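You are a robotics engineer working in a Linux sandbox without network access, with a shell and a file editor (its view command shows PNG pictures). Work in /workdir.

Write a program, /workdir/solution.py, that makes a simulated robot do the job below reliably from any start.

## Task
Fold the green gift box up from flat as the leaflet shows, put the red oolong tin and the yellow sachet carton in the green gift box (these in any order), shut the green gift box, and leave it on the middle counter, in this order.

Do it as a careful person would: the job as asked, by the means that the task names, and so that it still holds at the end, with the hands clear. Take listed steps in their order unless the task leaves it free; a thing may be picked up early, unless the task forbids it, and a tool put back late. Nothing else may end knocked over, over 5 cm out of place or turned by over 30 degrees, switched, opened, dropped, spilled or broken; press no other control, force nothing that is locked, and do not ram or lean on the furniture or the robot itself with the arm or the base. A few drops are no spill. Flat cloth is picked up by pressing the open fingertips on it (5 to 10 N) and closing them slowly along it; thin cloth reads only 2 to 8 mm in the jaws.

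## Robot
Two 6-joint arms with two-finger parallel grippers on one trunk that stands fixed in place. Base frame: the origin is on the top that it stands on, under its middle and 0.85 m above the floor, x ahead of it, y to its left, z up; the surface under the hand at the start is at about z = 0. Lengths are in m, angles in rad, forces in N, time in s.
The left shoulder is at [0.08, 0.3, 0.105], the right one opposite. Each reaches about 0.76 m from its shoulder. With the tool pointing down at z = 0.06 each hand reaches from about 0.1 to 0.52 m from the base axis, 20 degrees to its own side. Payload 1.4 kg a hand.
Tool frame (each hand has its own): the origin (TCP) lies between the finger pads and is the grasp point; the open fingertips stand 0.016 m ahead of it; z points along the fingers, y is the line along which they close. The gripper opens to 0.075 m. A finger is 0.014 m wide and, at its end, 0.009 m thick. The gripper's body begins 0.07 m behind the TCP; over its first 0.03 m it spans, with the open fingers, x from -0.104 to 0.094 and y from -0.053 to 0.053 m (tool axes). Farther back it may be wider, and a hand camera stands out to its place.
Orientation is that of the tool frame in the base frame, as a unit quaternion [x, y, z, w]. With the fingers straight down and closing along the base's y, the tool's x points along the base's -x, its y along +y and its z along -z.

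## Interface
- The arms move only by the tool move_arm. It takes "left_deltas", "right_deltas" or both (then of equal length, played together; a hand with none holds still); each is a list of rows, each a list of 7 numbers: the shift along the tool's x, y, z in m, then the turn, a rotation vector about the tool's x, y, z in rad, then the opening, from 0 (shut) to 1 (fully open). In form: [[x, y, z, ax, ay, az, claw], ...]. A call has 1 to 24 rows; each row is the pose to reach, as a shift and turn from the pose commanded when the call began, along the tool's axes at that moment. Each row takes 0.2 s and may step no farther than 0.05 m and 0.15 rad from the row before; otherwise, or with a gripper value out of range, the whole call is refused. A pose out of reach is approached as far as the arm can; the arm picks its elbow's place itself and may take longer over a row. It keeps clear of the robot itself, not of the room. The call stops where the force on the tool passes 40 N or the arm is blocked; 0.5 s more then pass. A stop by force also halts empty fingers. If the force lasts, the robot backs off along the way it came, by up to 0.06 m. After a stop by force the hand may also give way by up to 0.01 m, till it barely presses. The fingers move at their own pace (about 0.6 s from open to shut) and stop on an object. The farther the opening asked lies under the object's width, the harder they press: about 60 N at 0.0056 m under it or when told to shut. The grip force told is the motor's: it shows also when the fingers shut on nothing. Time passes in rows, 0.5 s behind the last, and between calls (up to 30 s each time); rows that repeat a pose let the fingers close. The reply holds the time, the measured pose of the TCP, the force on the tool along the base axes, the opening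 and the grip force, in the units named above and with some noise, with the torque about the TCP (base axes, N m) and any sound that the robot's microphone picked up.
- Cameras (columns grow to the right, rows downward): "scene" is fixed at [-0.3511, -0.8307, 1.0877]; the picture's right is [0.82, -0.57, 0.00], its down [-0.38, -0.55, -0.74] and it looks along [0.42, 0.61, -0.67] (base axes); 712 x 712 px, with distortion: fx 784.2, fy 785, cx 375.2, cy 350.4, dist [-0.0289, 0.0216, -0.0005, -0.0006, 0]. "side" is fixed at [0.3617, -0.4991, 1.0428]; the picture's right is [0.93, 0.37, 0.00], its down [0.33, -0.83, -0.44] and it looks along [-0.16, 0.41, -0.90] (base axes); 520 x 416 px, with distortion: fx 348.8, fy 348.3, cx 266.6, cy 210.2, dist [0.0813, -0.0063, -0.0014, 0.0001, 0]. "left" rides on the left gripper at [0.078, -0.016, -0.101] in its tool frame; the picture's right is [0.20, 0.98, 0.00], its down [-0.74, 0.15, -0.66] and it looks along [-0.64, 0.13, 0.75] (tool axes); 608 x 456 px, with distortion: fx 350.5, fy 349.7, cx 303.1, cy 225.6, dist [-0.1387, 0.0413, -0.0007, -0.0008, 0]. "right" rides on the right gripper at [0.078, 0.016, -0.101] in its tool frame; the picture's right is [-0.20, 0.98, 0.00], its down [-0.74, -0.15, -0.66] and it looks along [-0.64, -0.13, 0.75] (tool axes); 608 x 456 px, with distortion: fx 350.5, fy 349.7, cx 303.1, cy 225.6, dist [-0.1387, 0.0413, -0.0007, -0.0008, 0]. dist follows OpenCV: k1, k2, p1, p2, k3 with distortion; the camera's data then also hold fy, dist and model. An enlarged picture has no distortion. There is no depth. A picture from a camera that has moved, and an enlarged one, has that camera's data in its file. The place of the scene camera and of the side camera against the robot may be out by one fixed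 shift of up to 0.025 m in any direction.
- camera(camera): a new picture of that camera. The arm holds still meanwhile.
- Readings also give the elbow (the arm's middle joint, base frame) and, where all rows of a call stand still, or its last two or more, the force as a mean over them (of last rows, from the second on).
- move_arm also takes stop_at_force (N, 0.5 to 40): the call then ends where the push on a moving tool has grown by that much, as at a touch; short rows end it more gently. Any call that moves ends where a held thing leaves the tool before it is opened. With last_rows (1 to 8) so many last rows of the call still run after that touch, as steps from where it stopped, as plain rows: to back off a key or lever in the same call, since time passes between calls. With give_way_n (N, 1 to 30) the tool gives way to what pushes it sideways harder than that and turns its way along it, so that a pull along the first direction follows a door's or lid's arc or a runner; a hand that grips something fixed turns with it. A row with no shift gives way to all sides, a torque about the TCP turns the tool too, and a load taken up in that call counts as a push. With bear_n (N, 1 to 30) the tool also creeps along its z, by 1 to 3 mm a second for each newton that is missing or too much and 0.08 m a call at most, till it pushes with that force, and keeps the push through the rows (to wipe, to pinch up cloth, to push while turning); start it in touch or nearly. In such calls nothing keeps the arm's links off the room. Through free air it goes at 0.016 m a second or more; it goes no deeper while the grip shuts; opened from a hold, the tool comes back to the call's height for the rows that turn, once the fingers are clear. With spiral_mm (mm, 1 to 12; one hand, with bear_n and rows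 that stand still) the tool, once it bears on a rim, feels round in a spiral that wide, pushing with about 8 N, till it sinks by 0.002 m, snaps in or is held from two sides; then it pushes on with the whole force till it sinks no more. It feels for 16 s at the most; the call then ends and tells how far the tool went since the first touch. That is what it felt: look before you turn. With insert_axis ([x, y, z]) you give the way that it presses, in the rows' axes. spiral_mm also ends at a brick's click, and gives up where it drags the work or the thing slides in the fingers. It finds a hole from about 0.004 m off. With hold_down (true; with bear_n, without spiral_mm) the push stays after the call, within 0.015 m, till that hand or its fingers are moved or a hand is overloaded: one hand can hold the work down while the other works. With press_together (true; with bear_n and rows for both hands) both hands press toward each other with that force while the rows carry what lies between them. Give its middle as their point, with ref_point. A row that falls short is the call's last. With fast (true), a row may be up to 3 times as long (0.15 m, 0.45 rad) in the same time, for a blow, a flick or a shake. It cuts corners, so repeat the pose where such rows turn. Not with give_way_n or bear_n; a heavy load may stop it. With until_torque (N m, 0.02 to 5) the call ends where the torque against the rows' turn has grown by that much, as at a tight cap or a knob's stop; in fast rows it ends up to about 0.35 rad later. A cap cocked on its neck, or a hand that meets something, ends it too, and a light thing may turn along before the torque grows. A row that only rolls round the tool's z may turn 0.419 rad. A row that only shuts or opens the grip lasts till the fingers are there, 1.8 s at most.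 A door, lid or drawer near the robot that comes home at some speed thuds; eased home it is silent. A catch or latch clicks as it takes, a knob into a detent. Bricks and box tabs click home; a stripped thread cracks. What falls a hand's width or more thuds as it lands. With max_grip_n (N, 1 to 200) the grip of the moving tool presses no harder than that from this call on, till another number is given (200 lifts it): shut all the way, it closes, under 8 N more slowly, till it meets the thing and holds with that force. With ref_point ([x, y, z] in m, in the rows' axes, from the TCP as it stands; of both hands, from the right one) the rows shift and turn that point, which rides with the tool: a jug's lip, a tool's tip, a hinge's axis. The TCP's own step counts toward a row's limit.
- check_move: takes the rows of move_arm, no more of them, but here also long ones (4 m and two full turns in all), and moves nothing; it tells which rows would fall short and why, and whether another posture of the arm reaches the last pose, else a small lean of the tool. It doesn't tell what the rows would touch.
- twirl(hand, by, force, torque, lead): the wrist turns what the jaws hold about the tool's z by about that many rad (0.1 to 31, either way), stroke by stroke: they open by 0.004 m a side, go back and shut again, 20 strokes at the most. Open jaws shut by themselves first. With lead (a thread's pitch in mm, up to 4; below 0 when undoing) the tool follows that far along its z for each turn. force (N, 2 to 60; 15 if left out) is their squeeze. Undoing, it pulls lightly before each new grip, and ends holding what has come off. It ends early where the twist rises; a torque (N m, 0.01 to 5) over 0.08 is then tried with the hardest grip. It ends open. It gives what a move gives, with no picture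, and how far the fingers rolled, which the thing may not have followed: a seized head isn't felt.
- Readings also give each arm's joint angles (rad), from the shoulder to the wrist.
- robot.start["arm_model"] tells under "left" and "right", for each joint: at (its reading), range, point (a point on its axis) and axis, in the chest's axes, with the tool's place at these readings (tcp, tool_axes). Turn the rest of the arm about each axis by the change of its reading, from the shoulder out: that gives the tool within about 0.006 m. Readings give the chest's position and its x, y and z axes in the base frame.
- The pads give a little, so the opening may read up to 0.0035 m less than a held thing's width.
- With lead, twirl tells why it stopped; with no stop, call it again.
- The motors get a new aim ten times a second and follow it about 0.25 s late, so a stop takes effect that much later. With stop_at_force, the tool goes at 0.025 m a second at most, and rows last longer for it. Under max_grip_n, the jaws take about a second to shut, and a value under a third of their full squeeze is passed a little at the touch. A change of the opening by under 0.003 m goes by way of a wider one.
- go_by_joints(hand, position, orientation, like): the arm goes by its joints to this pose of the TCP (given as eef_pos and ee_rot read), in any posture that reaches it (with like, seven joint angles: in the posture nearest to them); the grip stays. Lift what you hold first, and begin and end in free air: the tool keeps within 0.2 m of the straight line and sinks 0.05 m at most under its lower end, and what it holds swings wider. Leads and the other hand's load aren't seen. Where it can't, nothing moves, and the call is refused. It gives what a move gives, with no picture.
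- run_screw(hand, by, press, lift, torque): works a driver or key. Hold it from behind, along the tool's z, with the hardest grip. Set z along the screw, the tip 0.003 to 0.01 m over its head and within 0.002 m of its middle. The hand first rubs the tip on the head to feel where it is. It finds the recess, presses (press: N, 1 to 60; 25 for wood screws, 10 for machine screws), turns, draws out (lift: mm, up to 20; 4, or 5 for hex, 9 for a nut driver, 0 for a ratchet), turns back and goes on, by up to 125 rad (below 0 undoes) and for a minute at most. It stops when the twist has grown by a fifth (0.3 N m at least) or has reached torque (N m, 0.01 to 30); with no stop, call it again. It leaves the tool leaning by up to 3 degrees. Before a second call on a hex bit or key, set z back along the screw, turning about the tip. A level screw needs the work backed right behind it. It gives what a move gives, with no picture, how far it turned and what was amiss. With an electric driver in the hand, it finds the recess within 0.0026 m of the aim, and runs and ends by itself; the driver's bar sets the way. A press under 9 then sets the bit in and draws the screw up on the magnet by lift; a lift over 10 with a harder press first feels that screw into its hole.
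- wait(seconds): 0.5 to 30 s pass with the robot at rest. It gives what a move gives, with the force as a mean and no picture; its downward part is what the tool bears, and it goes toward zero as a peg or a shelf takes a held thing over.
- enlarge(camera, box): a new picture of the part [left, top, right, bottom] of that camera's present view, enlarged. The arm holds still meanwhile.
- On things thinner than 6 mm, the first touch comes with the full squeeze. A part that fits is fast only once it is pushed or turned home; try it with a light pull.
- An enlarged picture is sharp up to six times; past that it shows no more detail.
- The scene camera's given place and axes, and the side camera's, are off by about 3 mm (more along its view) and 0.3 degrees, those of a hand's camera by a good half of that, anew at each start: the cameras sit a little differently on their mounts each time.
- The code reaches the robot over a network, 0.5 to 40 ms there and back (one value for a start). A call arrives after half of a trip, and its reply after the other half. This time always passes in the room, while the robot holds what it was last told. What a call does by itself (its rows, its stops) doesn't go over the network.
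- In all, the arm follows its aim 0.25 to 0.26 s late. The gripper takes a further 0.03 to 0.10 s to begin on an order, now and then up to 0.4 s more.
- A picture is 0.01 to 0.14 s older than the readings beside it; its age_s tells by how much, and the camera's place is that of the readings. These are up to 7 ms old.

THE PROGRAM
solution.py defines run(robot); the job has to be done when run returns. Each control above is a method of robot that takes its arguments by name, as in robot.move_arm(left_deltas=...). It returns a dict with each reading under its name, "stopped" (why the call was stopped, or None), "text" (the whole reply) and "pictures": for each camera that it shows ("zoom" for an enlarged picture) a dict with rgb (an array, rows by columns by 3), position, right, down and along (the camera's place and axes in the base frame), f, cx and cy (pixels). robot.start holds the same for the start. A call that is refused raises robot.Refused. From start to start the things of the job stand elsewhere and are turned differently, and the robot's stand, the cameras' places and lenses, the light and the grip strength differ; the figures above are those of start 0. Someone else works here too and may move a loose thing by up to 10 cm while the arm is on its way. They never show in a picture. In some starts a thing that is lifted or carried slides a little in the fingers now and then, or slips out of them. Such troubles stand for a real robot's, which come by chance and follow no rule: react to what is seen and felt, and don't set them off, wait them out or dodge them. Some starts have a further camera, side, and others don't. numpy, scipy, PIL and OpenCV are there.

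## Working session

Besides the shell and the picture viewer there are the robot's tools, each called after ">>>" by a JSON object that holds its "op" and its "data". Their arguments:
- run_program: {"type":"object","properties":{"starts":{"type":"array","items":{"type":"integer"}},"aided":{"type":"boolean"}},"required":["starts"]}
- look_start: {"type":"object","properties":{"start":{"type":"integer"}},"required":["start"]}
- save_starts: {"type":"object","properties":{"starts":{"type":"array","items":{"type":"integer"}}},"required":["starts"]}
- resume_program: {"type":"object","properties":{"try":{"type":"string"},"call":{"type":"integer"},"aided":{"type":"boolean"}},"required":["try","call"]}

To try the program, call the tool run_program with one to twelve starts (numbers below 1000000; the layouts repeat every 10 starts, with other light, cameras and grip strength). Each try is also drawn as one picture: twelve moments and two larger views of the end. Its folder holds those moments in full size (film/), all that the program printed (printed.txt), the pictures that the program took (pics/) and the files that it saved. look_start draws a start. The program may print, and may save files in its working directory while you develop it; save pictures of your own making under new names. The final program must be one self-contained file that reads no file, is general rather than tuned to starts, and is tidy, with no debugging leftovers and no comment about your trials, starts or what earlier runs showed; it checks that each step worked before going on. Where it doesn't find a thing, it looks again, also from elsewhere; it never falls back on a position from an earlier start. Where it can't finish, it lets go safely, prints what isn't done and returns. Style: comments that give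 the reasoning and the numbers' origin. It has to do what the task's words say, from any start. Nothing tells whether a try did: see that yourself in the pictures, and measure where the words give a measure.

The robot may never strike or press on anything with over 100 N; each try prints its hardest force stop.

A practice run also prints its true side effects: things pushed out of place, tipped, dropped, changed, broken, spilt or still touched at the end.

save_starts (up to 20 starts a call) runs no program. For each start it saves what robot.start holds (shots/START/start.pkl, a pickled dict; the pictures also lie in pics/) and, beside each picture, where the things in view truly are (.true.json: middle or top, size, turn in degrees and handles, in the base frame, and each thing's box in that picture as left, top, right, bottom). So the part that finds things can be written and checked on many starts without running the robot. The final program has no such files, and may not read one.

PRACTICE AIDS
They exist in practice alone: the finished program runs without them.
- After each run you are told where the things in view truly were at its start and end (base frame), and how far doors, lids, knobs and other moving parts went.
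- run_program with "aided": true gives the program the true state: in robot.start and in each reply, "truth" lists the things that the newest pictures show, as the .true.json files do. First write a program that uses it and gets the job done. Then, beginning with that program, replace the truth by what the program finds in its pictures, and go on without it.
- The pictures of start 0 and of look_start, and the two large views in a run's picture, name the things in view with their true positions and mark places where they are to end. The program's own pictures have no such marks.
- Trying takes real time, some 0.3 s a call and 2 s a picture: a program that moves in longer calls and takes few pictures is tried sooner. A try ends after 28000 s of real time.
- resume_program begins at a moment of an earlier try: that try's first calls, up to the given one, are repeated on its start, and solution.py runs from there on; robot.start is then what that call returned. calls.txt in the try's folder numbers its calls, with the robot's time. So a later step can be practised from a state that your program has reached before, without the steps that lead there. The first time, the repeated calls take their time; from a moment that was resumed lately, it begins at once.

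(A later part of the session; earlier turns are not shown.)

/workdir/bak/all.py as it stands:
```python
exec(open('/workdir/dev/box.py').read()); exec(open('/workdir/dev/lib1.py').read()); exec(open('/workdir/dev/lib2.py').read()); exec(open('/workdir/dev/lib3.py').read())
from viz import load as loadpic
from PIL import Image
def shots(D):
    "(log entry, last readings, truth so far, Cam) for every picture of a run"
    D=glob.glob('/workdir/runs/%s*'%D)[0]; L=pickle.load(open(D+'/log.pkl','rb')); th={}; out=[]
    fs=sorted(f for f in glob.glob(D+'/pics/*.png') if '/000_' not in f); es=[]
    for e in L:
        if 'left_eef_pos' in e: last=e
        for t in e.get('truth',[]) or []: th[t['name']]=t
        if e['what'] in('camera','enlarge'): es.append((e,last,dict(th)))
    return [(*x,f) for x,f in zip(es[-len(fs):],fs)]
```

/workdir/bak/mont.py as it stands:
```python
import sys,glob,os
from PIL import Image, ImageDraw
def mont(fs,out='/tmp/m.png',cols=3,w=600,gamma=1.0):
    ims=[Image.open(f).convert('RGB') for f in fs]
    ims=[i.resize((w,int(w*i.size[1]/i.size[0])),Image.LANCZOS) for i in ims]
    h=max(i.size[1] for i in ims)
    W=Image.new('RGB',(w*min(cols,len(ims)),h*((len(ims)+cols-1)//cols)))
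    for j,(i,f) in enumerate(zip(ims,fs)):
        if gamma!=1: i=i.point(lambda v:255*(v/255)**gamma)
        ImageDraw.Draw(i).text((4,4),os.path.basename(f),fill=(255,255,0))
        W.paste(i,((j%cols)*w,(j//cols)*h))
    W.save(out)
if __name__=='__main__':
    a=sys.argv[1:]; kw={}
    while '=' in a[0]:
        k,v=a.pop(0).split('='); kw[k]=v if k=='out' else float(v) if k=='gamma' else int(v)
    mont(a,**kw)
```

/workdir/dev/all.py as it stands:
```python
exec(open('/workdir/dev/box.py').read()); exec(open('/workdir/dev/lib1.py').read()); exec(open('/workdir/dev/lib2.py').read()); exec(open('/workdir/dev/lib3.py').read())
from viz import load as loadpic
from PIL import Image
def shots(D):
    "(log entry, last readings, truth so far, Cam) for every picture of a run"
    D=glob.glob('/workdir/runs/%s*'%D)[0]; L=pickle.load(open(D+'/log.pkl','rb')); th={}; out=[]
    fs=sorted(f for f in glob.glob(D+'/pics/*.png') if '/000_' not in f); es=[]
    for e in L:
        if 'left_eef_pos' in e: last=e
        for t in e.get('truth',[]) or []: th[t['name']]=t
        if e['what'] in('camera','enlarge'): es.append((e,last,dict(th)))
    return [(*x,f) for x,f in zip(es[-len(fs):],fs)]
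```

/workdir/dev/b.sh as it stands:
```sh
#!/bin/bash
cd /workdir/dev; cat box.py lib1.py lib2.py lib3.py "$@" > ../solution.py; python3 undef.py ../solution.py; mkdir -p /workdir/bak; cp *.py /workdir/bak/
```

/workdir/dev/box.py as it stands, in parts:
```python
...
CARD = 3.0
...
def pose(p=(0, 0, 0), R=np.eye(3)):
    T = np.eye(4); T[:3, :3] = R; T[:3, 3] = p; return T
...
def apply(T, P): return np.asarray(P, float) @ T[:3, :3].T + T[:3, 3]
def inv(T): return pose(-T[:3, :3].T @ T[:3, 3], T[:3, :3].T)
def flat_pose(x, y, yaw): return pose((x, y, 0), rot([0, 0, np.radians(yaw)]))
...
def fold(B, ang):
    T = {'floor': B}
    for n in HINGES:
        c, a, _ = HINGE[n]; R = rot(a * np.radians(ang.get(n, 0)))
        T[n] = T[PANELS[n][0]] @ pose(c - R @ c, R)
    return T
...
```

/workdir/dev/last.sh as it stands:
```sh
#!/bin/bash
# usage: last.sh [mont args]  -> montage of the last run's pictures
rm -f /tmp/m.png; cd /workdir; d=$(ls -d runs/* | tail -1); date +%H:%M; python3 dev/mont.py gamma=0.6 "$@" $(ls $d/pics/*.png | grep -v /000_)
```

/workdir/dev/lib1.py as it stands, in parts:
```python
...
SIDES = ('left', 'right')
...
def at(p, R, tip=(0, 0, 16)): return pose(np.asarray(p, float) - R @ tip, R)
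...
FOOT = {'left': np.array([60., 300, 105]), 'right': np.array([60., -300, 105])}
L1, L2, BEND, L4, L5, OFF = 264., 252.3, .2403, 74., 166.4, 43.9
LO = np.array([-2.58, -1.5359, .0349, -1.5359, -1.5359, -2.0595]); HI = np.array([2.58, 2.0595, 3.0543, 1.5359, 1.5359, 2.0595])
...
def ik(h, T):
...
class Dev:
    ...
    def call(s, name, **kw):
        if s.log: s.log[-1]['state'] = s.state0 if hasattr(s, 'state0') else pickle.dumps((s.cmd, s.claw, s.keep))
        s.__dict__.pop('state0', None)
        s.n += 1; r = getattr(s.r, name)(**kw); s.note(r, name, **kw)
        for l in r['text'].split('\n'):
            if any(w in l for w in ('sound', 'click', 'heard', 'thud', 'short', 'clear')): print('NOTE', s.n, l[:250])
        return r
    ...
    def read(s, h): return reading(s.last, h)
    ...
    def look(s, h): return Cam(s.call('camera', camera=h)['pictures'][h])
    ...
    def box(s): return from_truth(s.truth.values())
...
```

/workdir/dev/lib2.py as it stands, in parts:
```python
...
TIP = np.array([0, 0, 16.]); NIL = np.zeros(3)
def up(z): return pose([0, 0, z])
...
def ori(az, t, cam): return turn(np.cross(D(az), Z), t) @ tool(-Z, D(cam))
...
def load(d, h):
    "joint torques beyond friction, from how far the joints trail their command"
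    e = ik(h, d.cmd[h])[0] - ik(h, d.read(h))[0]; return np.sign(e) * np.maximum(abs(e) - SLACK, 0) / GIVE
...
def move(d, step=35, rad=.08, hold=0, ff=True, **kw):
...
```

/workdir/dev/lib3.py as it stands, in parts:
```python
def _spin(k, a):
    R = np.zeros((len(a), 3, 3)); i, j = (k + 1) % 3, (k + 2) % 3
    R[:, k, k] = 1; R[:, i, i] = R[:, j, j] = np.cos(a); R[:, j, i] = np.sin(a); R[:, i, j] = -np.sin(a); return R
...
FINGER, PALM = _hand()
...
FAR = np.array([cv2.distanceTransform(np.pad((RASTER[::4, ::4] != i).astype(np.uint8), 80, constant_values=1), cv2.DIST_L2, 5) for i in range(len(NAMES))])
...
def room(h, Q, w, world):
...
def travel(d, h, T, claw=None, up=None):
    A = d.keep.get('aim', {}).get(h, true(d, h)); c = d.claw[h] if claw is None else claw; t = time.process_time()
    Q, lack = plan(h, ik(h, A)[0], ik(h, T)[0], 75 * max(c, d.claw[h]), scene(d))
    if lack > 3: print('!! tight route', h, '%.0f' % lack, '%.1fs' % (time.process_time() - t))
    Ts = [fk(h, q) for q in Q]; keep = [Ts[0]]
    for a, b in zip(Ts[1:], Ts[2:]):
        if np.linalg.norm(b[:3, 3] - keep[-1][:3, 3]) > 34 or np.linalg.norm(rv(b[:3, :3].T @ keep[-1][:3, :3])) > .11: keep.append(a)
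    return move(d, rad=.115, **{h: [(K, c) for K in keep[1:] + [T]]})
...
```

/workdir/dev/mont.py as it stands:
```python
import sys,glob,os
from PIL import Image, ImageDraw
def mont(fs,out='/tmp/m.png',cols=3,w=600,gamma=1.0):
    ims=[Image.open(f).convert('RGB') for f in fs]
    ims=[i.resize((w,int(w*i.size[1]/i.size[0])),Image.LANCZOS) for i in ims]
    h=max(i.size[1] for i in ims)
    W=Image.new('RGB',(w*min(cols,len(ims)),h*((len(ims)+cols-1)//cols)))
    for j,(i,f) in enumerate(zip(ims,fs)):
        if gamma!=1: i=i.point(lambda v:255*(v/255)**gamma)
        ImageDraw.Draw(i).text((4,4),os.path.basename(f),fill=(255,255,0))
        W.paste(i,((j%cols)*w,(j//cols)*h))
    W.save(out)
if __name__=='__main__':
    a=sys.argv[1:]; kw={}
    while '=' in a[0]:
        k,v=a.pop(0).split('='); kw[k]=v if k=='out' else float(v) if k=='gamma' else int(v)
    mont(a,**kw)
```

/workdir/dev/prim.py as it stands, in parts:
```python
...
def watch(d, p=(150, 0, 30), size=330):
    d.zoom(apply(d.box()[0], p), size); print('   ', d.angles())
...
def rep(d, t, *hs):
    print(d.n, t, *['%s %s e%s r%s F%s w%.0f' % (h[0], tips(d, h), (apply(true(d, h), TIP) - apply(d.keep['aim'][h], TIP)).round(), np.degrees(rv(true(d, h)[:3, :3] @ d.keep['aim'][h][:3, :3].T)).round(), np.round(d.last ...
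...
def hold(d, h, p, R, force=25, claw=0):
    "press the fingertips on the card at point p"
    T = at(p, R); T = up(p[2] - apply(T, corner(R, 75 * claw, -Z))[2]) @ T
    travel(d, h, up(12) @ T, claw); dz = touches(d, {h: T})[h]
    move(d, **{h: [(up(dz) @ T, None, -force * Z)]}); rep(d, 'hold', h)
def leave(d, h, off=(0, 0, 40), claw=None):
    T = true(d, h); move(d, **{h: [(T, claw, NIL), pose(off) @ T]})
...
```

View /tmp/m.png

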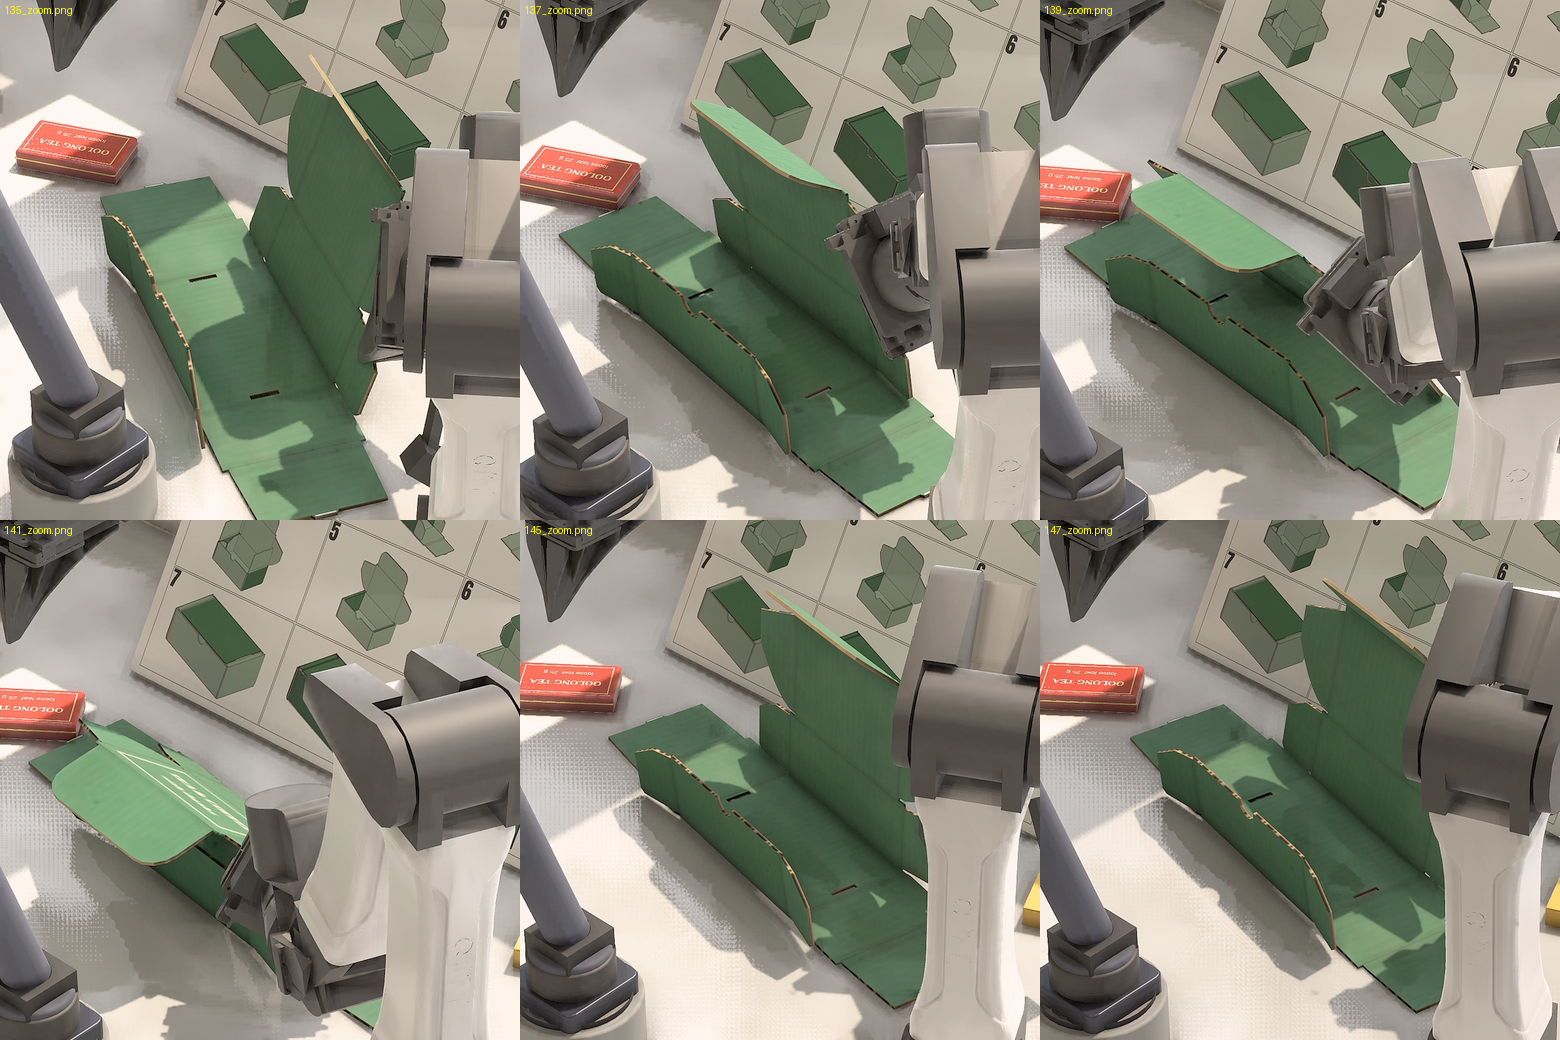

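```bash
cd /workdir/dev
cat > des.py <<'E'
from all import *
exec(open('/workdir/dev/prim.py').read())
def iks(h, p, R):
    P5 = p - R @ [OFF, 0, L5] - FOOT[h]; q1 = np.arctan2(P5[:, 1], P5[:, 0]); M = _spin(2, -q1) @ R
    q5 = -np.arcsin(np.clip(M[:, 1, 2],-1,1)); pitch = np.arctan2(M[:, 0, 2], M[:, 2, 2]) % (2 * np.pi); q6 = np.arctan2(M[:, 1, 0], M[:, 1, 1])
    r = np.hypot(P5[:, 0], P5[:, 1]) - 20 - L4 * np.sin(pitch); z = P5[:, 2] - L4 * np.cos(pitch)
    c = (r * r + z * z - L1 * L1 - L2 * L2) / (2 * L1 * L2); e = np.arccos(np.clip(c, -1, 1)); q2 = np.arctan2(r, z) - np.arctan2(L2 * np.sin(e), L1 + L2 * np.cos(e))
    Q = np.c_[q1, q2, e + BEND, pitch - q2 - e - BEND, q5, q6]
    return Q, np.minimum(np.minimum(Q - LO, HI - Q).min(1), (.97 - c) * 4)
def world(B, a, arms={}, leaflet=355): return dict(box=fold(B, a), items={}, leaflet=leaflet, arms={k: (ik(k, T)[0], w) for k, (T, w) in arms.items()})
def gaps(h, Ts, w, W, skip=(), near=12):
    Q, m = iks(h, Ts[:, :3, 3], Ts[:, :3, :3]); g = room(h, Q, w, W); tips = np.r_[FINGER[:, 2], FINGER[:, 2]] > 16 - near - 1; o = {}
    for n, v in g.items():
        if n in skip: v = v.copy(); v[:, :len(tips)][:, np.r_[FINGER[:, 2], FINGER[:, 2]] > 16 - skip[n] - 1] = 99
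        o[n] = v.min(1)
    o['ik'] = m * 130; return o
GRID = np.array([(az, t, (az + 180 + c) % 360) for t in (0, 12, 24, 36, 48, 60, 72) for az in (range(0, 360, 15) if t else [0]) for c in range(-180, 180, 15)])
GR = np.array([ori(*o) for o in GRID])
def chain(h, B, keys, cap=15, smooth=.06, ok=None, show=True, G=None):
    "keys: (label, world, pose function of R (box frame), w, skip). Best orientation at each key by dynamic programming"
    G, R = (GRID, GR) if G is None else (G, np.array([ori(*o) for o in G])); S = []
    if ok: k = np.array([ok(r) for r in R]); G, R = G[k], R[k]
    for lab, W, f, w, skip in keys:
        T0 = np.array([B @ at(apply(f(R[0]), TIP), r) for r in R]); good = np.where(iks(h, T0[:, :3, 3], T0[:, :3, :3])[1] > 0)[0]
        Ts = np.array([B @ f(R[i]) for i in good]); o = gaps(h, Ts, w, W, skip); M = np.array(list(o.values()))
        s = -6 * np.log(np.exp(-np.r_[M, np.full((1, len(good)), cap)] / 6).sum(0)); k = np.argsort(-s)[:500]
        S.append((good[k], s[k], M[:, k], list(o), Ts[k]))
    acc = np.exp(-S[0][1] / 10); back = []
    for a, b in zip(S, S[1:]):
        ang = np.degrees(np.arccos(np.clip((np.einsum('aij,bij->ab', R[a[0]], R[b[0]]) - 1) / 2, -1, 1)))
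        c = acc[:, None] + smooth * (ang / 20) ** 2 + 9 * (ang > 50); back.append(c.argmin(0)); acc = c.min(0) + np.exp(-b[1] / 10)
    i = [acc.argmin()]
    for b in back[::-1]: i.append(b[i[-1]])
    out = []
    for key, s, j in zip(keys, S, i[::-1]):
        out.append((G[s[0][j]], s[4][j])); v = s[2][:, j]
        if show: print(' ', key[0], G[s[0][j]], 'tip', apply(inv(B) @ s[4][j], TIP).round(), 'q', np.degrees(ik(h, s[4][j])[0]).round(), ' '.join('%s:%.0f' % (s[3][m], v[m]) for m in np.argsort(v)[:4]))
    return out
E
cat >> prim.py <<'E'
def against(ang, n, p, R, w=0, side=-1):
    "fingertip at blank point p of panel n, backed off along the normal till the fingers just touch that face (box frame)"
    T = fold(np.eye(4), ang)[n]; H = at(apply(T, [*p, 0 if side < 0 else CARD]), R); F = FINGER[:, :3] + [0, w / 2, 0]; r = np.r_[FINGER[:, 3], FINGER[:, 3]]
    L = apply(inv(T) @ H, np.r_[F, F * [1, -1, 1]]); e = FAR[NAMES.index(n)][np.clip(L[:, 1] + 310, 0, 619).astype(int), np.clip(L[:, 0] + 200, 0, 559).astype(int)]
    depth = (L[:, 2] if side < 0 else CARD - L[:, 2]) + np.sqrt(np.maximum(r * r - e * e, 0))
    return pose(side * T[:3, 2] * np.max(depth[e < r], initial=0)) @ H
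def earpoint(n, r=36, z=22): return (1 if n[0] == 'b' else -1) * (51.4 + z), (1 if n[-1] == 'L' else -1) * (80 + r)
E
cat > t.py <<'E'
from des import *
B=flat_pose(225,0,0); a=dict(front=85,back=80,tuck=50)
print('holder'); 
for p in ([0,-35,3],[-10,-45,3],[0,-105,3]):
  (o,H),=chain('right',B,[(p,world(B,a),lambda R:at(p,R),0,dict(floor=25,counter=25,outerR=25))],ok=lambda R:R[2,2]<-.7,cap=30)
H=B@at([0,-45,3],ori(90,30,270))
for n,a0 in (('fearL',a),('bearL',a),('bearL',dict(a,fearL=85)),('fearL',dict(a,bearL=85))):
  print(n,a0)
  chain('left',B,[(th,world(B,{**a0,n:th},{'right':(H,0)}),lambda R,th=th:against({**a0,n:th},n,earpoint(n),R),0,{n:60}) for th in (0,45,90,120,150)])
E
time python3 t.py
```

```text
holderTraceback (most recent call last):
  File "/workdir/dev/t.py", line 5, in <module>
    (o,H),=chain('right',B,[(p,world(B,a),lambda R:at(p,R),0,dict(floor=25,counter=25,outerR=25))],ok=lambda R:R[2,2]<-.7,cap=30)
           ~~~~~^^^^^^^^^^^^^^^^^^^^^^^^^^^^^^^^^^^^^^^^^^^^^^^^^^^^^^^^^^^^^^^^^^^^^^^^^^^^^^^^^^^^^^^^^^^^^^^^^^^^^^^^^^^^^^^^^
  File "/workdir/dev/des.py", line 24, in chain
    T0 = np.array([B @ at(apply(f(R[0]), TIP), r) for r in R]); good = np.where(iks(h, T0[:, :3, 3], T0[:, :3, :3])[1] > 0)[0]
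                                                                                ~~~^^^^^^^^^^^^^^^^^^^^^^^^^^^^^^^^
  File "/workdir/dev/des.py", line 4, in iks
    P5 = p - R @ [OFF, 0, L5] - FOOT[h]; q1 = np.arctan2(P5[:, 1], P5[:, 0]); M = _spin(2, -q1) @ R
                                                                                  ^^^^^
NameError: name '_spin' is not defined

real	0m2.178s
user	0m1.818s
sys	0m0.382s
```

```bash
cd /workdir/dev; sed -i 's/_spin/spin/g' lib3.py des.py; time python3 t.py
```

```text
holder
  [0, -35, 3] [  0  12 270] tip [ -0. -35.   3.] q [ 68.  17. 111.  48.  11. -23.] front:12 tuck:17 fearL:24 floor:27
  [-10, -45, 3] [ 30  12 270] tip [-10. -45.   3.] q [ 66.  10. 119.  42.   7. -24.] front:11 tuck:18 floor:27 fearR:28
  [0, -105, 3] [ 75  36 270] tip [   0. -105.    3.] q [ 43. -22. 152.  18. -18. -42.] outerR:21 counter:24 topR:24 fearR:26
fearL {'front': 85, 'back': 80, 'tuck': 50}
  0 [270  12 240] tip [-70. 116.  22.] q [ -43.  -25.  147.   50.    9. -104.] counter:20 outerL:22 fearL:28 front:30
  45 [285  12 240] tip [-35. 113.  25.] q [-39. -20. 143.  47.   7. -99.] outerL:20 counter:23 front:30 topL:32
  90 [285  24 240] tip [-17.  89.  27.] q [-35. -20. 148.  34.  15. -97.] outerL:20 floor:22 counter:23 front:26
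  120 [285  24 240] tip [-18.  69.  26.] q [ -39.  -17.  146.   31.   14. -102.] front:20 floor:20 outerL:22 counter:23
  150 [270  36 240] tip [-27.  54.  26.] q [ -34.  -14.  152.   20.   29. -100.] front:13 floor:18 wingL:19 counter:21
bearL {'front': 85, 'back': 80, 'tuck': 50}
  0 [300  48 180] tip [ 77. 116.  19.] q [-16. -10. 150.   2.  31. -27.] counter:13 wingL:19 leaflet:19 outerL:21
  45 [315  48 180] tip [ 39. 114.  26.] q [-30. -31. 160.   3.  11. -35.] outerL:17 wingL:19 counter:20 body:27
  90 [330  48 180] tip [20. 89. 29.] q [-54. -31. 158.   7. -17. -46.] outerL:21 floor:23 counter:24 wingL:25
  120 [345  48 180] tip [21. 69. 29.] q [-66. -17. 148.  15. -35. -55.] floor:21 front:22 fearL:23 outerL:23
  150 [345  48 180] tip [32. 52. 27.] q [-65. -12. 144.  12. -35. -54.] other arm:17 back:18 floor:19 wingL:22
bearL {'front': 85, 'back': 80, 'tuck': 50, 'fearL': 85}
  0 [300  36 255] tip [ 77. 116.  19.] q [-15. -10. 151.  13.  25. -96.] counter:15 outerL:22 wingL:26 bearL:26
  45 [300  36 240] tip [ 37. 113.  26.] q [-19. -20. 154.  17.  23. -85.] outerL:19 counter:22 wingL:28 topL:30
  90 [300  36 240] tip [20. 88. 29.] q [-29. -23. 156.  16.  18. -94.] fearL:15 outerL:22 floor:24 counter:25
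  120 [300  36 240] tip [21. 69. 29.] q [-34. -20. 154.  13.  15. -98.] fearL:8 wingL:15 floor:22 outerL:23
  150 [300  48 240] tip [32. 52. 27.] q [ -33.  -16.  163.  -12.   20. -101.] fearL:8 wingL:11 back:14 innerL:17
fearL {'front': 85, 'back': 80, 'tuck': 50, 'bearL': 85}
  0 [255  36  90] tip [-72. 116.  22.] q [-43. -26. 148.  39.  31.  41.] counter:18 outerL:20 front:25 fearL:29
  45 [270  36  90] tip [-35. 112.  25.] q [-42. -27. 148.  33.  26.  42.] outerL:19 counter:22 front:26 topL:32
  90 [270  36  90] tip [-17.  87.  27.] q [-44. -19. 143.  29.  25.  40.] bearL:17 outerL:20 floor:22 counter:23
  120 [270  48  90] tip [-19.  68.  26.] q [-41. -22. 151.  15.  34.  38.] bearL:17 floor:19 outerL:21 innerL:22
  150 [270  48  90] tip [-28.  53.  26.] q [-46. -21. 151.  11.  31.  33.] front:11 floor:18 fearL:19 innerL:20
real	2m22.728s
user	1m59.285s
sys	0m23.598s
```

```bash
cd /workdir/dev; cat >> prim.py <<'E'
def mirror(s, az, t, cam): return ori(s * az, t, s * cam)
def drag(d, h, to, v=35):
    B, a = d.box(); s = 1 if h == 'left' else -1
    G = at(apply(fold(np.eye(4), a)['front'], [-51.4 - 36, s * v, 1.5]), ori(0, 0, s * 90))
    travel(d, h, up(35) @ B @ G, .4); move(d, step=12, **{h: [B @ G]}); move(d, hold=4, **{h: [(B @ G, 0)]})
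    move(d, step=12, rad=.04, hold=2, **{h: [(to @ G, None, -2 * Z)]}); rep(d, 'dragged', h)
    move(d, **{h: [(to @ G, .4, NIL), to @ G, to @ G, up(40) @ to @ G]}); watch(d, (0, 0, 70), 400)
EARS = dict(b=[(300, 48, 180), (315, 48, 180), (330, 48, 180), (345, 48, 180), (345, 48, 180)], f=[(260, 36, 90), (270, 36, 90), (270, 36, 90), (270, 46, 90), (270, 48, 90)])
def ear(d, n, top=148, wait=5):
    s = 1 if n[-1] == 'L' else -1; h = SIDES[s < 0]; B, a = d.box(); K = np.array(EARS[n[0]])
    def P(th): return B @ against({**a, n: th}, n, earpoint(n), mirror(s, *[np.interp(th, [0, 45, 90, 120, 150], k) for k in K.T]))
    def F(th): return 2 * fold(B, {**a, n: th})[n][:3, 2]
    travel(d, h, pose(-5 * F(a[n])) @ P(a[n]), 0)
    for x, y in ((a[n], 90), (90, top)):
        move(d, step=10, **{h: [(P(t), None, F(t)) for t in np.linspace(x, y, 7)]}); d.look(h); rep(d, n + str(y), h)
    d.call('wait', seconds=wait)
    move(d, step=12, **{h: [(P(t), None, NIL) for t in np.linspace(top, 75, 6)] + [pose([0, 40 * s, 30]) @ P(75)]}); watch(d, (0, 0, 50), 380)
def holder(d, h, v=40):
    s = 1 if h == 'left' else -1; B = d.box()[0]; hold(d, h, apply(B, [0, s * v, 3]), B[:3, :3] @ mirror(-s, 75, 22, 270), force=27)
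def park(d, h): travel(d, h, at([250, 270 if h == 'left' else -270, 120], ori(0, 0, 180)))
E
cat > e21.py <<'E'
FROM = ('043_start9', 117)
def job(d):
    park(d, 'right'); drag(d, 'left', flat_pose(222, 0, 0)); park(d, 'left')
    holder(d, 'right'); ear(d, 'bearL'); ear(d, 'fearL'); leave(d, 'right', (0, 0, 10)); park(d, 'right')
    holder(d, 'left'); ear(d, 'bearR'); ear(d, 'fearR')
E
./b.sh prim.py e21.py; tail -2 ../runs/043*/calls.txt | cut -c1-150; python3 -c "
import pickle;L=pickle.load(open('/workdir/runs/043_start9/log.pkl','rb'));print(L[-1]['n'])"
```

```text
built
116 204.2 s move_arm
117 204.2 s enlarge
117
```

>>> {"op": "resume_program", "data": {"try": "043_start9", "call": 117, "aided": true}}

```text
start 9: the program ran to its end; ended at 260 s after 18 calls; force stops 0; side effects: gift box is still touched; gift box left back ear is still touched; picture: runs/044_start9/film.png
truly, at the start (base frame, m): green gift box middle [0.133, 0.069, 0.002], turned -102.0 degrees; red oolong tin middle [0.289, 0.321, 0.009], turned 114.0 degrees; green gift box inside top [0.137, 0.068, 0.003], turned -102.0 degrees; yellow sachet carton middle [0.372, -0.156, 0.009], turned 23.0 degrees; middle counter top [0.23, 0.02, 0.0], turned -90.0 degrees; gift box leaflet middle [0.504, 0.117, 0.133], turned -90.0 degrees; green gift box left lid wing middle [0.311, 0.128, 0.002], turned to 0.0 degrees (shut 90.0, open 0.0); green gift box left back ear middle [0.233, 0.153, 0.002], turned to 0.0 degrees (shut 90.0, open 0.0); green gift box left inner wall middle [0.17, 0.246, 0.002], turned to -0.0 degrees (shut 90.0, open 0.0); green gift box left wall top middle [0.163, 0.213, 0.002], turned to -0.0 degrees (shut 90.0, open 0.0); green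 gift box left outer wall middle [0.156, 0.18, 0.002], turned to -0.0 degrees (shut 90.0, open 0.0); green gift box right lid wing middle [0.273, -0.057, 0.002], turned to 0.0 degrees (shut 90.0, open 0.0); green gift box tuck flap middle [0.367, 0.02, 0.002], turned to -0.0 degrees (shut 90.0, open 0.0); green gift box lid middle [0.292, 0.035, 0.002], turned to -0.0 degrees (shut 90.0, open 0.0); green gift box back wall middle [0.213, 0.052, 0.002], turned to -0.0 degrees (shut 90.0, open 0.0); green gift box right back ear middle [0.191, -0.048, 0.002], turned to 0.0 degrees (shut 90.0, open 0.0)
truly, at the end (base frame, m): green gift box middle [0.218, 0.005, 0.002], turned -90.0 degrees; red oolong tin middle [0.299, 0.338, 0.009], turned 126.0 degrees; green gift box inside top [0.222, 0.005, 0.003], turned -90.0 degrees; yellow sachet carton middle [0.372, -0.156, 0.009], turned 23.0 degrees; middle counter top [0.23, 0.02, 0.0], turned -90.0 degrees; green gift box left back ear middle [0.263, 0.068, 0.033], turned to 140.2 degrees (shut 90.0, open 0.0); green gift box front wall middle [0.164, 0.006, 0.032], turned to 85.0 degrees (shut 90.0, open 0.0); green gift box back wall middle [0.277, 0.005, 0.031], turned to 76.7 degrees (shut 90.0, open 0.0); green gift box left outer wall middle [0.219, 0.119, 0.002], turned to 0.6 degrees (shut 90.0, open 0.0); green gift box right outer wall middle [0.218, -0.109, 0.002], turned to 0.0 degrees (shut 90.0, open 0.0); green gift box right back ear middle [0.276, -0.098, 0.03], turned to 0.1 degrees (shut 90.0, open 0.0); green gift box right front ear middle [0.159, -0.096, 0.03], turned to -10.8 degrees (shut 90.0, open 0.0); green gift box left front ear middle [0.161, 0.108, 0.03], turned to -10.8 degrees (shut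 90.0, open 0.0); green gift box left lid wing middle [0.297, 0.099, 0.109], turned to 0.2 degrees (shut 90.0, open 0.0); green gift box left wall top middle [0.219, 0.153, 0.002], turned to 0.1 degrees (shut 90.0, open 0.0); green gift box lid middle [0.296, 0.005, 0.109], turned to -0.8 degrees (shut 90.0, open 0.0)
truly, parts that move: green gift box left lid wing turns from 90 (shut) to 0 (open) degrees: 0 at the start, 0 to 0.3 on the way, 0.2 at the end; green gift box left back ear turns from 90 (shut) to 0 (open) degrees: 0 at the start, -1.5 to 140.2 on the way, 140.2 at the end; green gift box left inner wall turns from 90 (shut) to 0 (open) degrees: -0 at the start, -0.1 to -0 on the way, -0 at the end; green gift box left wall top turns from 90 (shut) to 0 (open) degrees: -0 at the start, -0 to 0.1 on the way, 0.1 at the end; green gift box left outer wall turns from 90 (shut) to 0 (open) degrees: -0 at the start, -0.8 to 0.9 on the way, 0.6 at the end; green gift box right lid wing turns from 90 (shut) to 0 (open) degrees: 0 at the start, -9.9 to 2.2 on the way, -5.4 at the end; green gift box tuck flap turns from 90 (shut) to 0 (open) degrees: -0 at the start, -0 to 62.8 on the way, 49.8 at the end; green gift box lid turns from 90 (shut) to 0 (open) degrees: -0 at the start, -0.8 to 4.4 on the way, -0.8 at the end
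123 dragged l [-52.8  32.2  39.8] e[-2.  2.  2.] r[ 0. -0. -0.] F[-1.  5. -1.] w2 [218.   5.   3.] 0 t1 | back=76.7 bearL=-1.4 fearL=-10.8 fearR=-10.8 front=88.6 innerR=0.8 outerL=0.8 topR=1.1 tuck=49.8 wingR=-5.4
    [218.   5.   2.] 0 t0 | back=76.1 bearL=-1.4 fearL=-10.8 fearR=-10.8 front=85.1 innerR=0.8 outerL=0.6 outerR=-1.3 topR=1.1 tuck=49.8 wingR=-5.4
130 touch right -3.4 F11
131 hold r [  0.2 -40.2  -0.6] e[ 0. -0. -3.] r[-0.  0.  0.] F[ 2.  2. 19.] w0 [218.   5.   2.] 0 t0 | back=76.1 bearL=-1.4 fearL=-10.8 fearR=-10.8 front=85.0 innerR=0.8 outerL=0.6 topR=1.1 tuck=49.8 wingR=-5.4
134 bearL90 l [18.3 83.4 34.8] e[-3. -6.  3.] r[-2.  0. -1.] F[-1.  4. -1.] w0 [218.   5.   2.] 0 t0 | back=78.4 bearL=99.8 fearL=-10.8 fearR=-10.8 front=85.0 innerR=0.8 outerL=0.6 topR=1.1 tuck=49.8 wingR=-5.4
NOTE 135 left hand out of reach, approached as far as the arm can: row 6 (row 6: the arm would meet the other arm; short by 0.006 m and 0.017 rad)
FAILED Short() [('run', 464), ('job', 521), ('ear', 512), ('move', 291), ('go', 223)]
```

```bash
cd /workdir/dev; cat >> prim.py <<'E'
def flaphold(d, h):
    s = 1 if h == 'left' else -1; B = d.box()[0]; hold(d, h, apply(B, [0, s * 112, 3]), B[:3, :3] @ mirror(-s, 75, 30, 270), force=22)
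E
cat > e21.py <<'E'
FROM = ('044_start9', 128)
def job(d):
    flaphold(d, 'right'); ear(d, 'bearL'); ear(d, 'fearL'); leave(d, 'right', (0, 0, 10)); park(d, 'right')
    flaphold(d, 'left'); ear(d, 'bearR'); ear(d, 'fearR')
E
./b.sh prim.py e21.py; python3 -c "
import pickle;L=pickle.load(open('/workdir/runs/044_start9/log.pkl','rb'))
for e in L[-14:]: print(e['n'],e['what'],e.get('left_eef_pos'),e.get('right_eef_pos'))"
```

```text
built
122 move_arm [0.2179, 0.0745, 0.0572] [0.2474, -0.2763, 0.1419]
123 move_arm [0.1632, 0.0211, 0.0601] [0.2474, -0.2763, 0.1419]
124 move_arm [0.1663, 0.0225, 0.0996] [0.2474, -0.2763, 0.142]
125 enlarge None None
126 move_arm [0.3702, 0.2851, 0.2581] [0.2474, -0.2764, 0.1421]
127 move_arm [0.25, 0.2727, 0.1374] [0.2474, -0.2764, 0.1421]
128 move_arm [0.2475, 0.2711, 0.1371] [0.1972, 0.0252, 0.2822]
129 move_arm [0.2476, 0.271, 0.1369] [0.2255, -0.0463, 0.034]
130 move_arm [0.2477, 0.271, 0.1369] [0.2251, -0.0444, 0.0182]
131 move_arm [0.2477, 0.271, 0.1369] [0.2223, -0.0502, 0.0132]
132 move_arm [0.3022, 0.1268, 0.0258] [0.2225, -0.0504, 0.0133]
133 move_arm [0.2267, 0.0827, 0.0583] [0.2225, -0.0504, 0.0134]
134 camera None None
135 move_arm [0.2314, 0.0498, 0.0573] [0.2223, -0.0504, 0.0134]
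```

```bash
cd /workdir/dev; sed -i "s/'044_start9', 128/'044_start9', 127/" e21.py; ./b.sh prim.py e21.py
```

```text
built
```

>>> {"op": "resume_program", "data": {"try": "044_start9", "call": 127, "aided": true}}

```text
start 9: the program ran to its end; ended at 336 s after 36 calls; force stops 0; side effects: gift box left side is still touched; picture: runs/045_start9/film.png
truly, at the start (base frame, m): green gift box middle [0.133, 0.069, 0.002], turned -102.0 degrees; red oolong tin middle [0.289, 0.321, 0.009], turned 114.0 degrees; green gift box inside top [0.137, 0.068, 0.003], turned -102.0 degrees; yellow sachet carton middle [0.372, -0.156, 0.009], turned 23.0 degrees; middle counter top [0.23, 0.02, 0.0], turned -90.0 degrees; gift box leaflet middle [0.504, 0.117, 0.133], turned -90.0 degrees; green gift box left lid wing middle [0.311, 0.128, 0.002], turned to 0.0 degrees (shut 90.0, open 0.0); green gift box left back ear middle [0.233, 0.153, 0.002], turned to 0.0 degrees (shut 90.0, open 0.0); green gift box left inner wall middle [0.17, 0.246, 0.002], turned to -0.0 degrees (shut 90.0, open 0.0); green gift box left wall top middle [0.163, 0.213, 0.002], turned to -0.0 degrees (shut 90.0, open 0.0); green gift box left outer wall middle [0.156, 0.18, 0.002], turned to -0.0 degrees (shut 90.0, open 0.0); green gift box right lid wing middle [0.273, -0.057, 0.002], turned to 0.0 degrees (shut 90.0, open 0.0); green gift box tuck flap middle [0.367, 0.02, 0.002], turned to -0.0 degrees (shut 90.0, open 0.0); green gift box lid middle [0.292, 0.035, 0.002], turned to -0.0 degrees (shut 90.0, open 0.0); green gift box back wall middle [0.213, 0.052, 0.002], turned to -0.0 degrees (shut 90.0, open 0.0); green gift box right back ear middle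 [0.191, -0.048, 0.002], turned to 0.0 degrees (shut 90.0, open 0.0)
truly, at the end (base frame, m): green gift box middle [0.237, -0.001, 0.002], turned -99.0 degrees; red oolong tin middle [0.299, 0.338, 0.009], turned 126.0 degrees; green gift box inside top [0.241, -0.002, 0.003], turned -99.0 degrees; yellow sachet carton middle [0.372, -0.156, 0.009], turned 23.0 degrees; green gift box left outer wall middle [0.254, 0.111, 0.001], turned to 0.1 degrees (shut 90.0, open 0.0); green gift box right front ear middle [0.164, -0.094, 0.031], turned to -10.7 degrees (shut 90.0, open 0.0); green gift box left wall top middle [0.259, 0.145, 0.002], turned to 1.1 degrees (shut 90.0, open 0.0); green gift box left front ear middle [0.201, 0.108, 0.031], turned to 4.0 degrees (shut 90.0, open 0.0); green gift box left back ear middle [0.295, 0.071, 0.038], turned to 88.8 degrees (shut 90.0, open 0.0); green gift box left inner wall middle [0.264, 0.177, 0.003], turned to 1.2 degrees (shut 90.0, open 0.0); green gift box right outer wall middle [0.22, -0.114, 0.002], turned to -0.5 degrees (shut 90.0, open 0.0); green gift box right wall top middle [0.215, -0.148, 0.002], turned to 1.1 degrees (shut 90.0, open 0.0); green gift box front wall middle [0.184, 0.007, 0.032], turned to 85.0 degrees (shut 90.0, open 0.0); green gift box right inner wall middle [0.21, -0.18, 0.002], turned to 0.7 degrees (shut 90.0, open 0.0); green gift box left lid wing middle [0.339, 0.066, 0.108], turned to 65.7 degrees (shut 90.0, open 0.0); green gift box right back ear middle [0.271, -0.092, 0.038], turned to 78.5 degrees (shut 90.0, open 0.0)
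truly, parts that move: green gift box left lid wing turns from 90 (shut) to 0 (open) degrees: 0 at the start, 0 to 117.9 on the way, 65.7 at the end; green gift box left back ear turns from 90 (shut) to 0 (open) degrees: 0 at the start, -1.4 to 152 on the way, 88.8 at the end; green gift box left inner wall turns from 90 (shut) to 0 (open) degrees: -0 at the start, -0 to 1.2 on the way, 1.2 at the end; green gift box left wall top turns from 90 (shut) to 0 (open) degrees: -0 at the start, -0 to 6 on the way, 1.1 at the end; green gift box left outer wall turns from 90 (shut) to 0 (open) degrees: -0 at the start, -8.4 to 1.6 on the way, 0.1 at the end; green gift box right lid wing turns from 90 (shut) to 0 (open) degrees: 0 at the start, -5.4 to 0 on the way, -5.3 at the end; green gift box tuck flap turns from 90 (shut) to 0 (open) degrees: -0 at the start, -0 to 49.8 on the way, 49.8 at the end; green gift box lid turns from 90 (shut) to 0 (open) degrees: -0 at the start, -0.8 to -0 on the way, -0.8 at the end
-1.  7. -2.] w0 [219.   4.   6.] -1 t3 | back=76.0 bearL=88.7 bearR=1.1 fearL=-10.8 fearR=-10.8 front=85.0 innerR=0.8 outerL=-1.8 outerR=2.8 topR=1.2 tuck=49.8 wingL=54.2 wingR=-5.4
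135 bearL148 l [37.7 57.2 32. ] e[5. 2. 3.] r[-1. -1.  2.] F[-2.  7. -1.] w0 [219.   4.   5.] -1 t3 | back=72.4 bearL=151.8 bearR=1.4 fearL=-10.8 fearR=-10.8 front=85.0 innerR=0.8 outerL=-1.8 outerR=2.5 topR=1.2 tuck=49.8 wingL=117.9 wingR=-5.4
    [220.   4.   2.] -1 t0 | back=72.2 bearL=88.9 bearR=1.4 fearL=-10.8 fearR=-10.8 front=85.0 innerR=0.8 topR=1.1 tuck=49.8 wingL=67.9 wingR=-5.4
142 fearL90 l [-42.5 114.3  19.2] e[-25.  25.  -7.] r[6. 6. 1.] F[-5. 15.  9.] w0 [220.   2.   5.] -1 t2 | back=72.5 bearL=88.9 bearR=1.4 fearL=19.1 fearR=-10.8 front=117.4 innerL=1.1 innerR=0.8 outerL=-8.4 outerR=2.2 topL=6.0 topR=1.1 tuck=49.8 wingL=67.8 wingR=-5.4
144 fearL148 l [-58.   67.9  17.4] e[-21.  12.  -8.] r[ 3.  5. -0.] F[2. 1. 2.] w0 [226.  -1.   2.] -4 t1 | back=72.5 bearL=88.8 bearR=1.4 fearL=8.9 fearR=-10.8 front=112.3 innerL=1.2 innerR=0.8 outerL=-2.0 topL=1.2 topR=1.1 tuck=49.8 wingL=67.8 wingR=-5.4
    [237.  -2.   2.] -9 t0 | back=72.5 bearL=88.8 bearR=1.4 fearL=4.1 fearR=-10.7 front=112.6 innerL=1.2 innerR=0.8 topL=1.2 topR=1.1 tuck=49.8 wingL=67.8 wingR=-5.4
151 touch left -2.6 F19
152 hold l [ -2.6 111.9   0.9] e[-3.  0. -4.] r[-0.  1. -0.] F[ 3. -4. 18.] w0 [237.  -2.   2.] -9 t0 | back=70.9 bearL=88.8 bearR=1.4 fearL=4.1 fearR=-10.7 front=85.0 innerL=1.2 innerR=0.8 topL=1.2 topR=1.1 tuck=49.8 wingL=67.4 wingR=-5.4
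156 bearR90 r [ 22.4 -84.4  35.6] e[-1.  5.  2.] r[ 1. -0.  1.] F[-0. -5. -4.] w0 [237.  -2.   4.] -9 t2 | back=71.8 bearL=88.8 bearR=98.0 fearL=4.1 fearR=-10.7 front=85.0 innerL=1.2 innerR=0.8 outerL=1.5 outerR=-2.1 topL=1.1 topR=1.1 tuck=49.8 wingL=67.4 wingR=-5.4
158 bearR148 r [ 40.  -49.   32.8] e[4. 3. 3.] r[ 1. -1. -1.] F[-4. -4. -1.] w0 [237.  -2.   2.] -9 t1 | back=66.1 bearL=88.8 bearR=152.2 fearL=4.1 fearR=-10.7 front=85.0 innerL=1.2 innerR=0.8 lid=-0.8 outerL=0.7 outerR=-2.1 topL=1.1 topR=1.1 tuck=49.8 wingL=67.4 wingR=-5.4
    [237.  -1.   2.] -9 t0 | back=65.0 bearL=88.8 bearR=78.5 fearL=4.1 fearR=-10.7 front=85.0 innerL=1.2 innerR=0.7 lid=-0.8 topL=1.1 topR=1.1 tuck=49.8 wingL=65.8 wingR=-5.3
NOTE 163 right hand out of reach, approached as far as the arm can: row 4 (row 4: the arm would meet the robot's body; short by 0.016 m and 0.087 rad)
FAILED Short() [('run', 464), ('job', 523), ('ear', 510), ('travel', 391), ('move', 291), ('go', 223)]
```

```bash
cd /workdir; head -4 runs/045*/printed.txt | cut -c1-260; ./dev/last.sh cols=3 w=520
```

```text
129 touch right -3.8 F8
130 hold r [   0.8 -114.     0.2] e[ 2. -1. -3.] r[-1. -1. -0.] F[ 3.  3. 14.] w0 [219.   6.   2.] 0 t0 | back=76.0 bearL=-1.4 fearL=-10.8 fearR=-10.8 front=85.0 innerR=0.8 outerL=0.6 topR=1.1 tuck=49.8 wingR=-5.4
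133 bearL90 l [18.9 89.8 32.8] e[-1. -2.  1.] r[-0.  0. -0.] F[-1.  7. -2.] w0 [219.   4.   6.] -1 t3 | back=76.0 bearL=88.7 bearR=1.1 fearL=-10.8 fearR=-10.8 front=85.0 innerR=0.8 outerL=-1.8 outerR=2.8 topR=1.2 tuck=49.8 wingL=54.2 wingR=-5.4
135 bearL148 l [37.7 57.2 32. ] e[5. 2. 3.] r[-1. -1.  2.] F[-2.  7. -1.] w0 [219.   4.   5.] -1 t3 | back=72.4 bearL=151.8 bearR=1.4 fearL=-10.8 fearR=-10.8 front=85.0 innerR=0.8 outerL=-1.8 outerR=2.5 topR=1.2 tuck=49.8 wingL=117.9 wingR=-5.4
12:28
```

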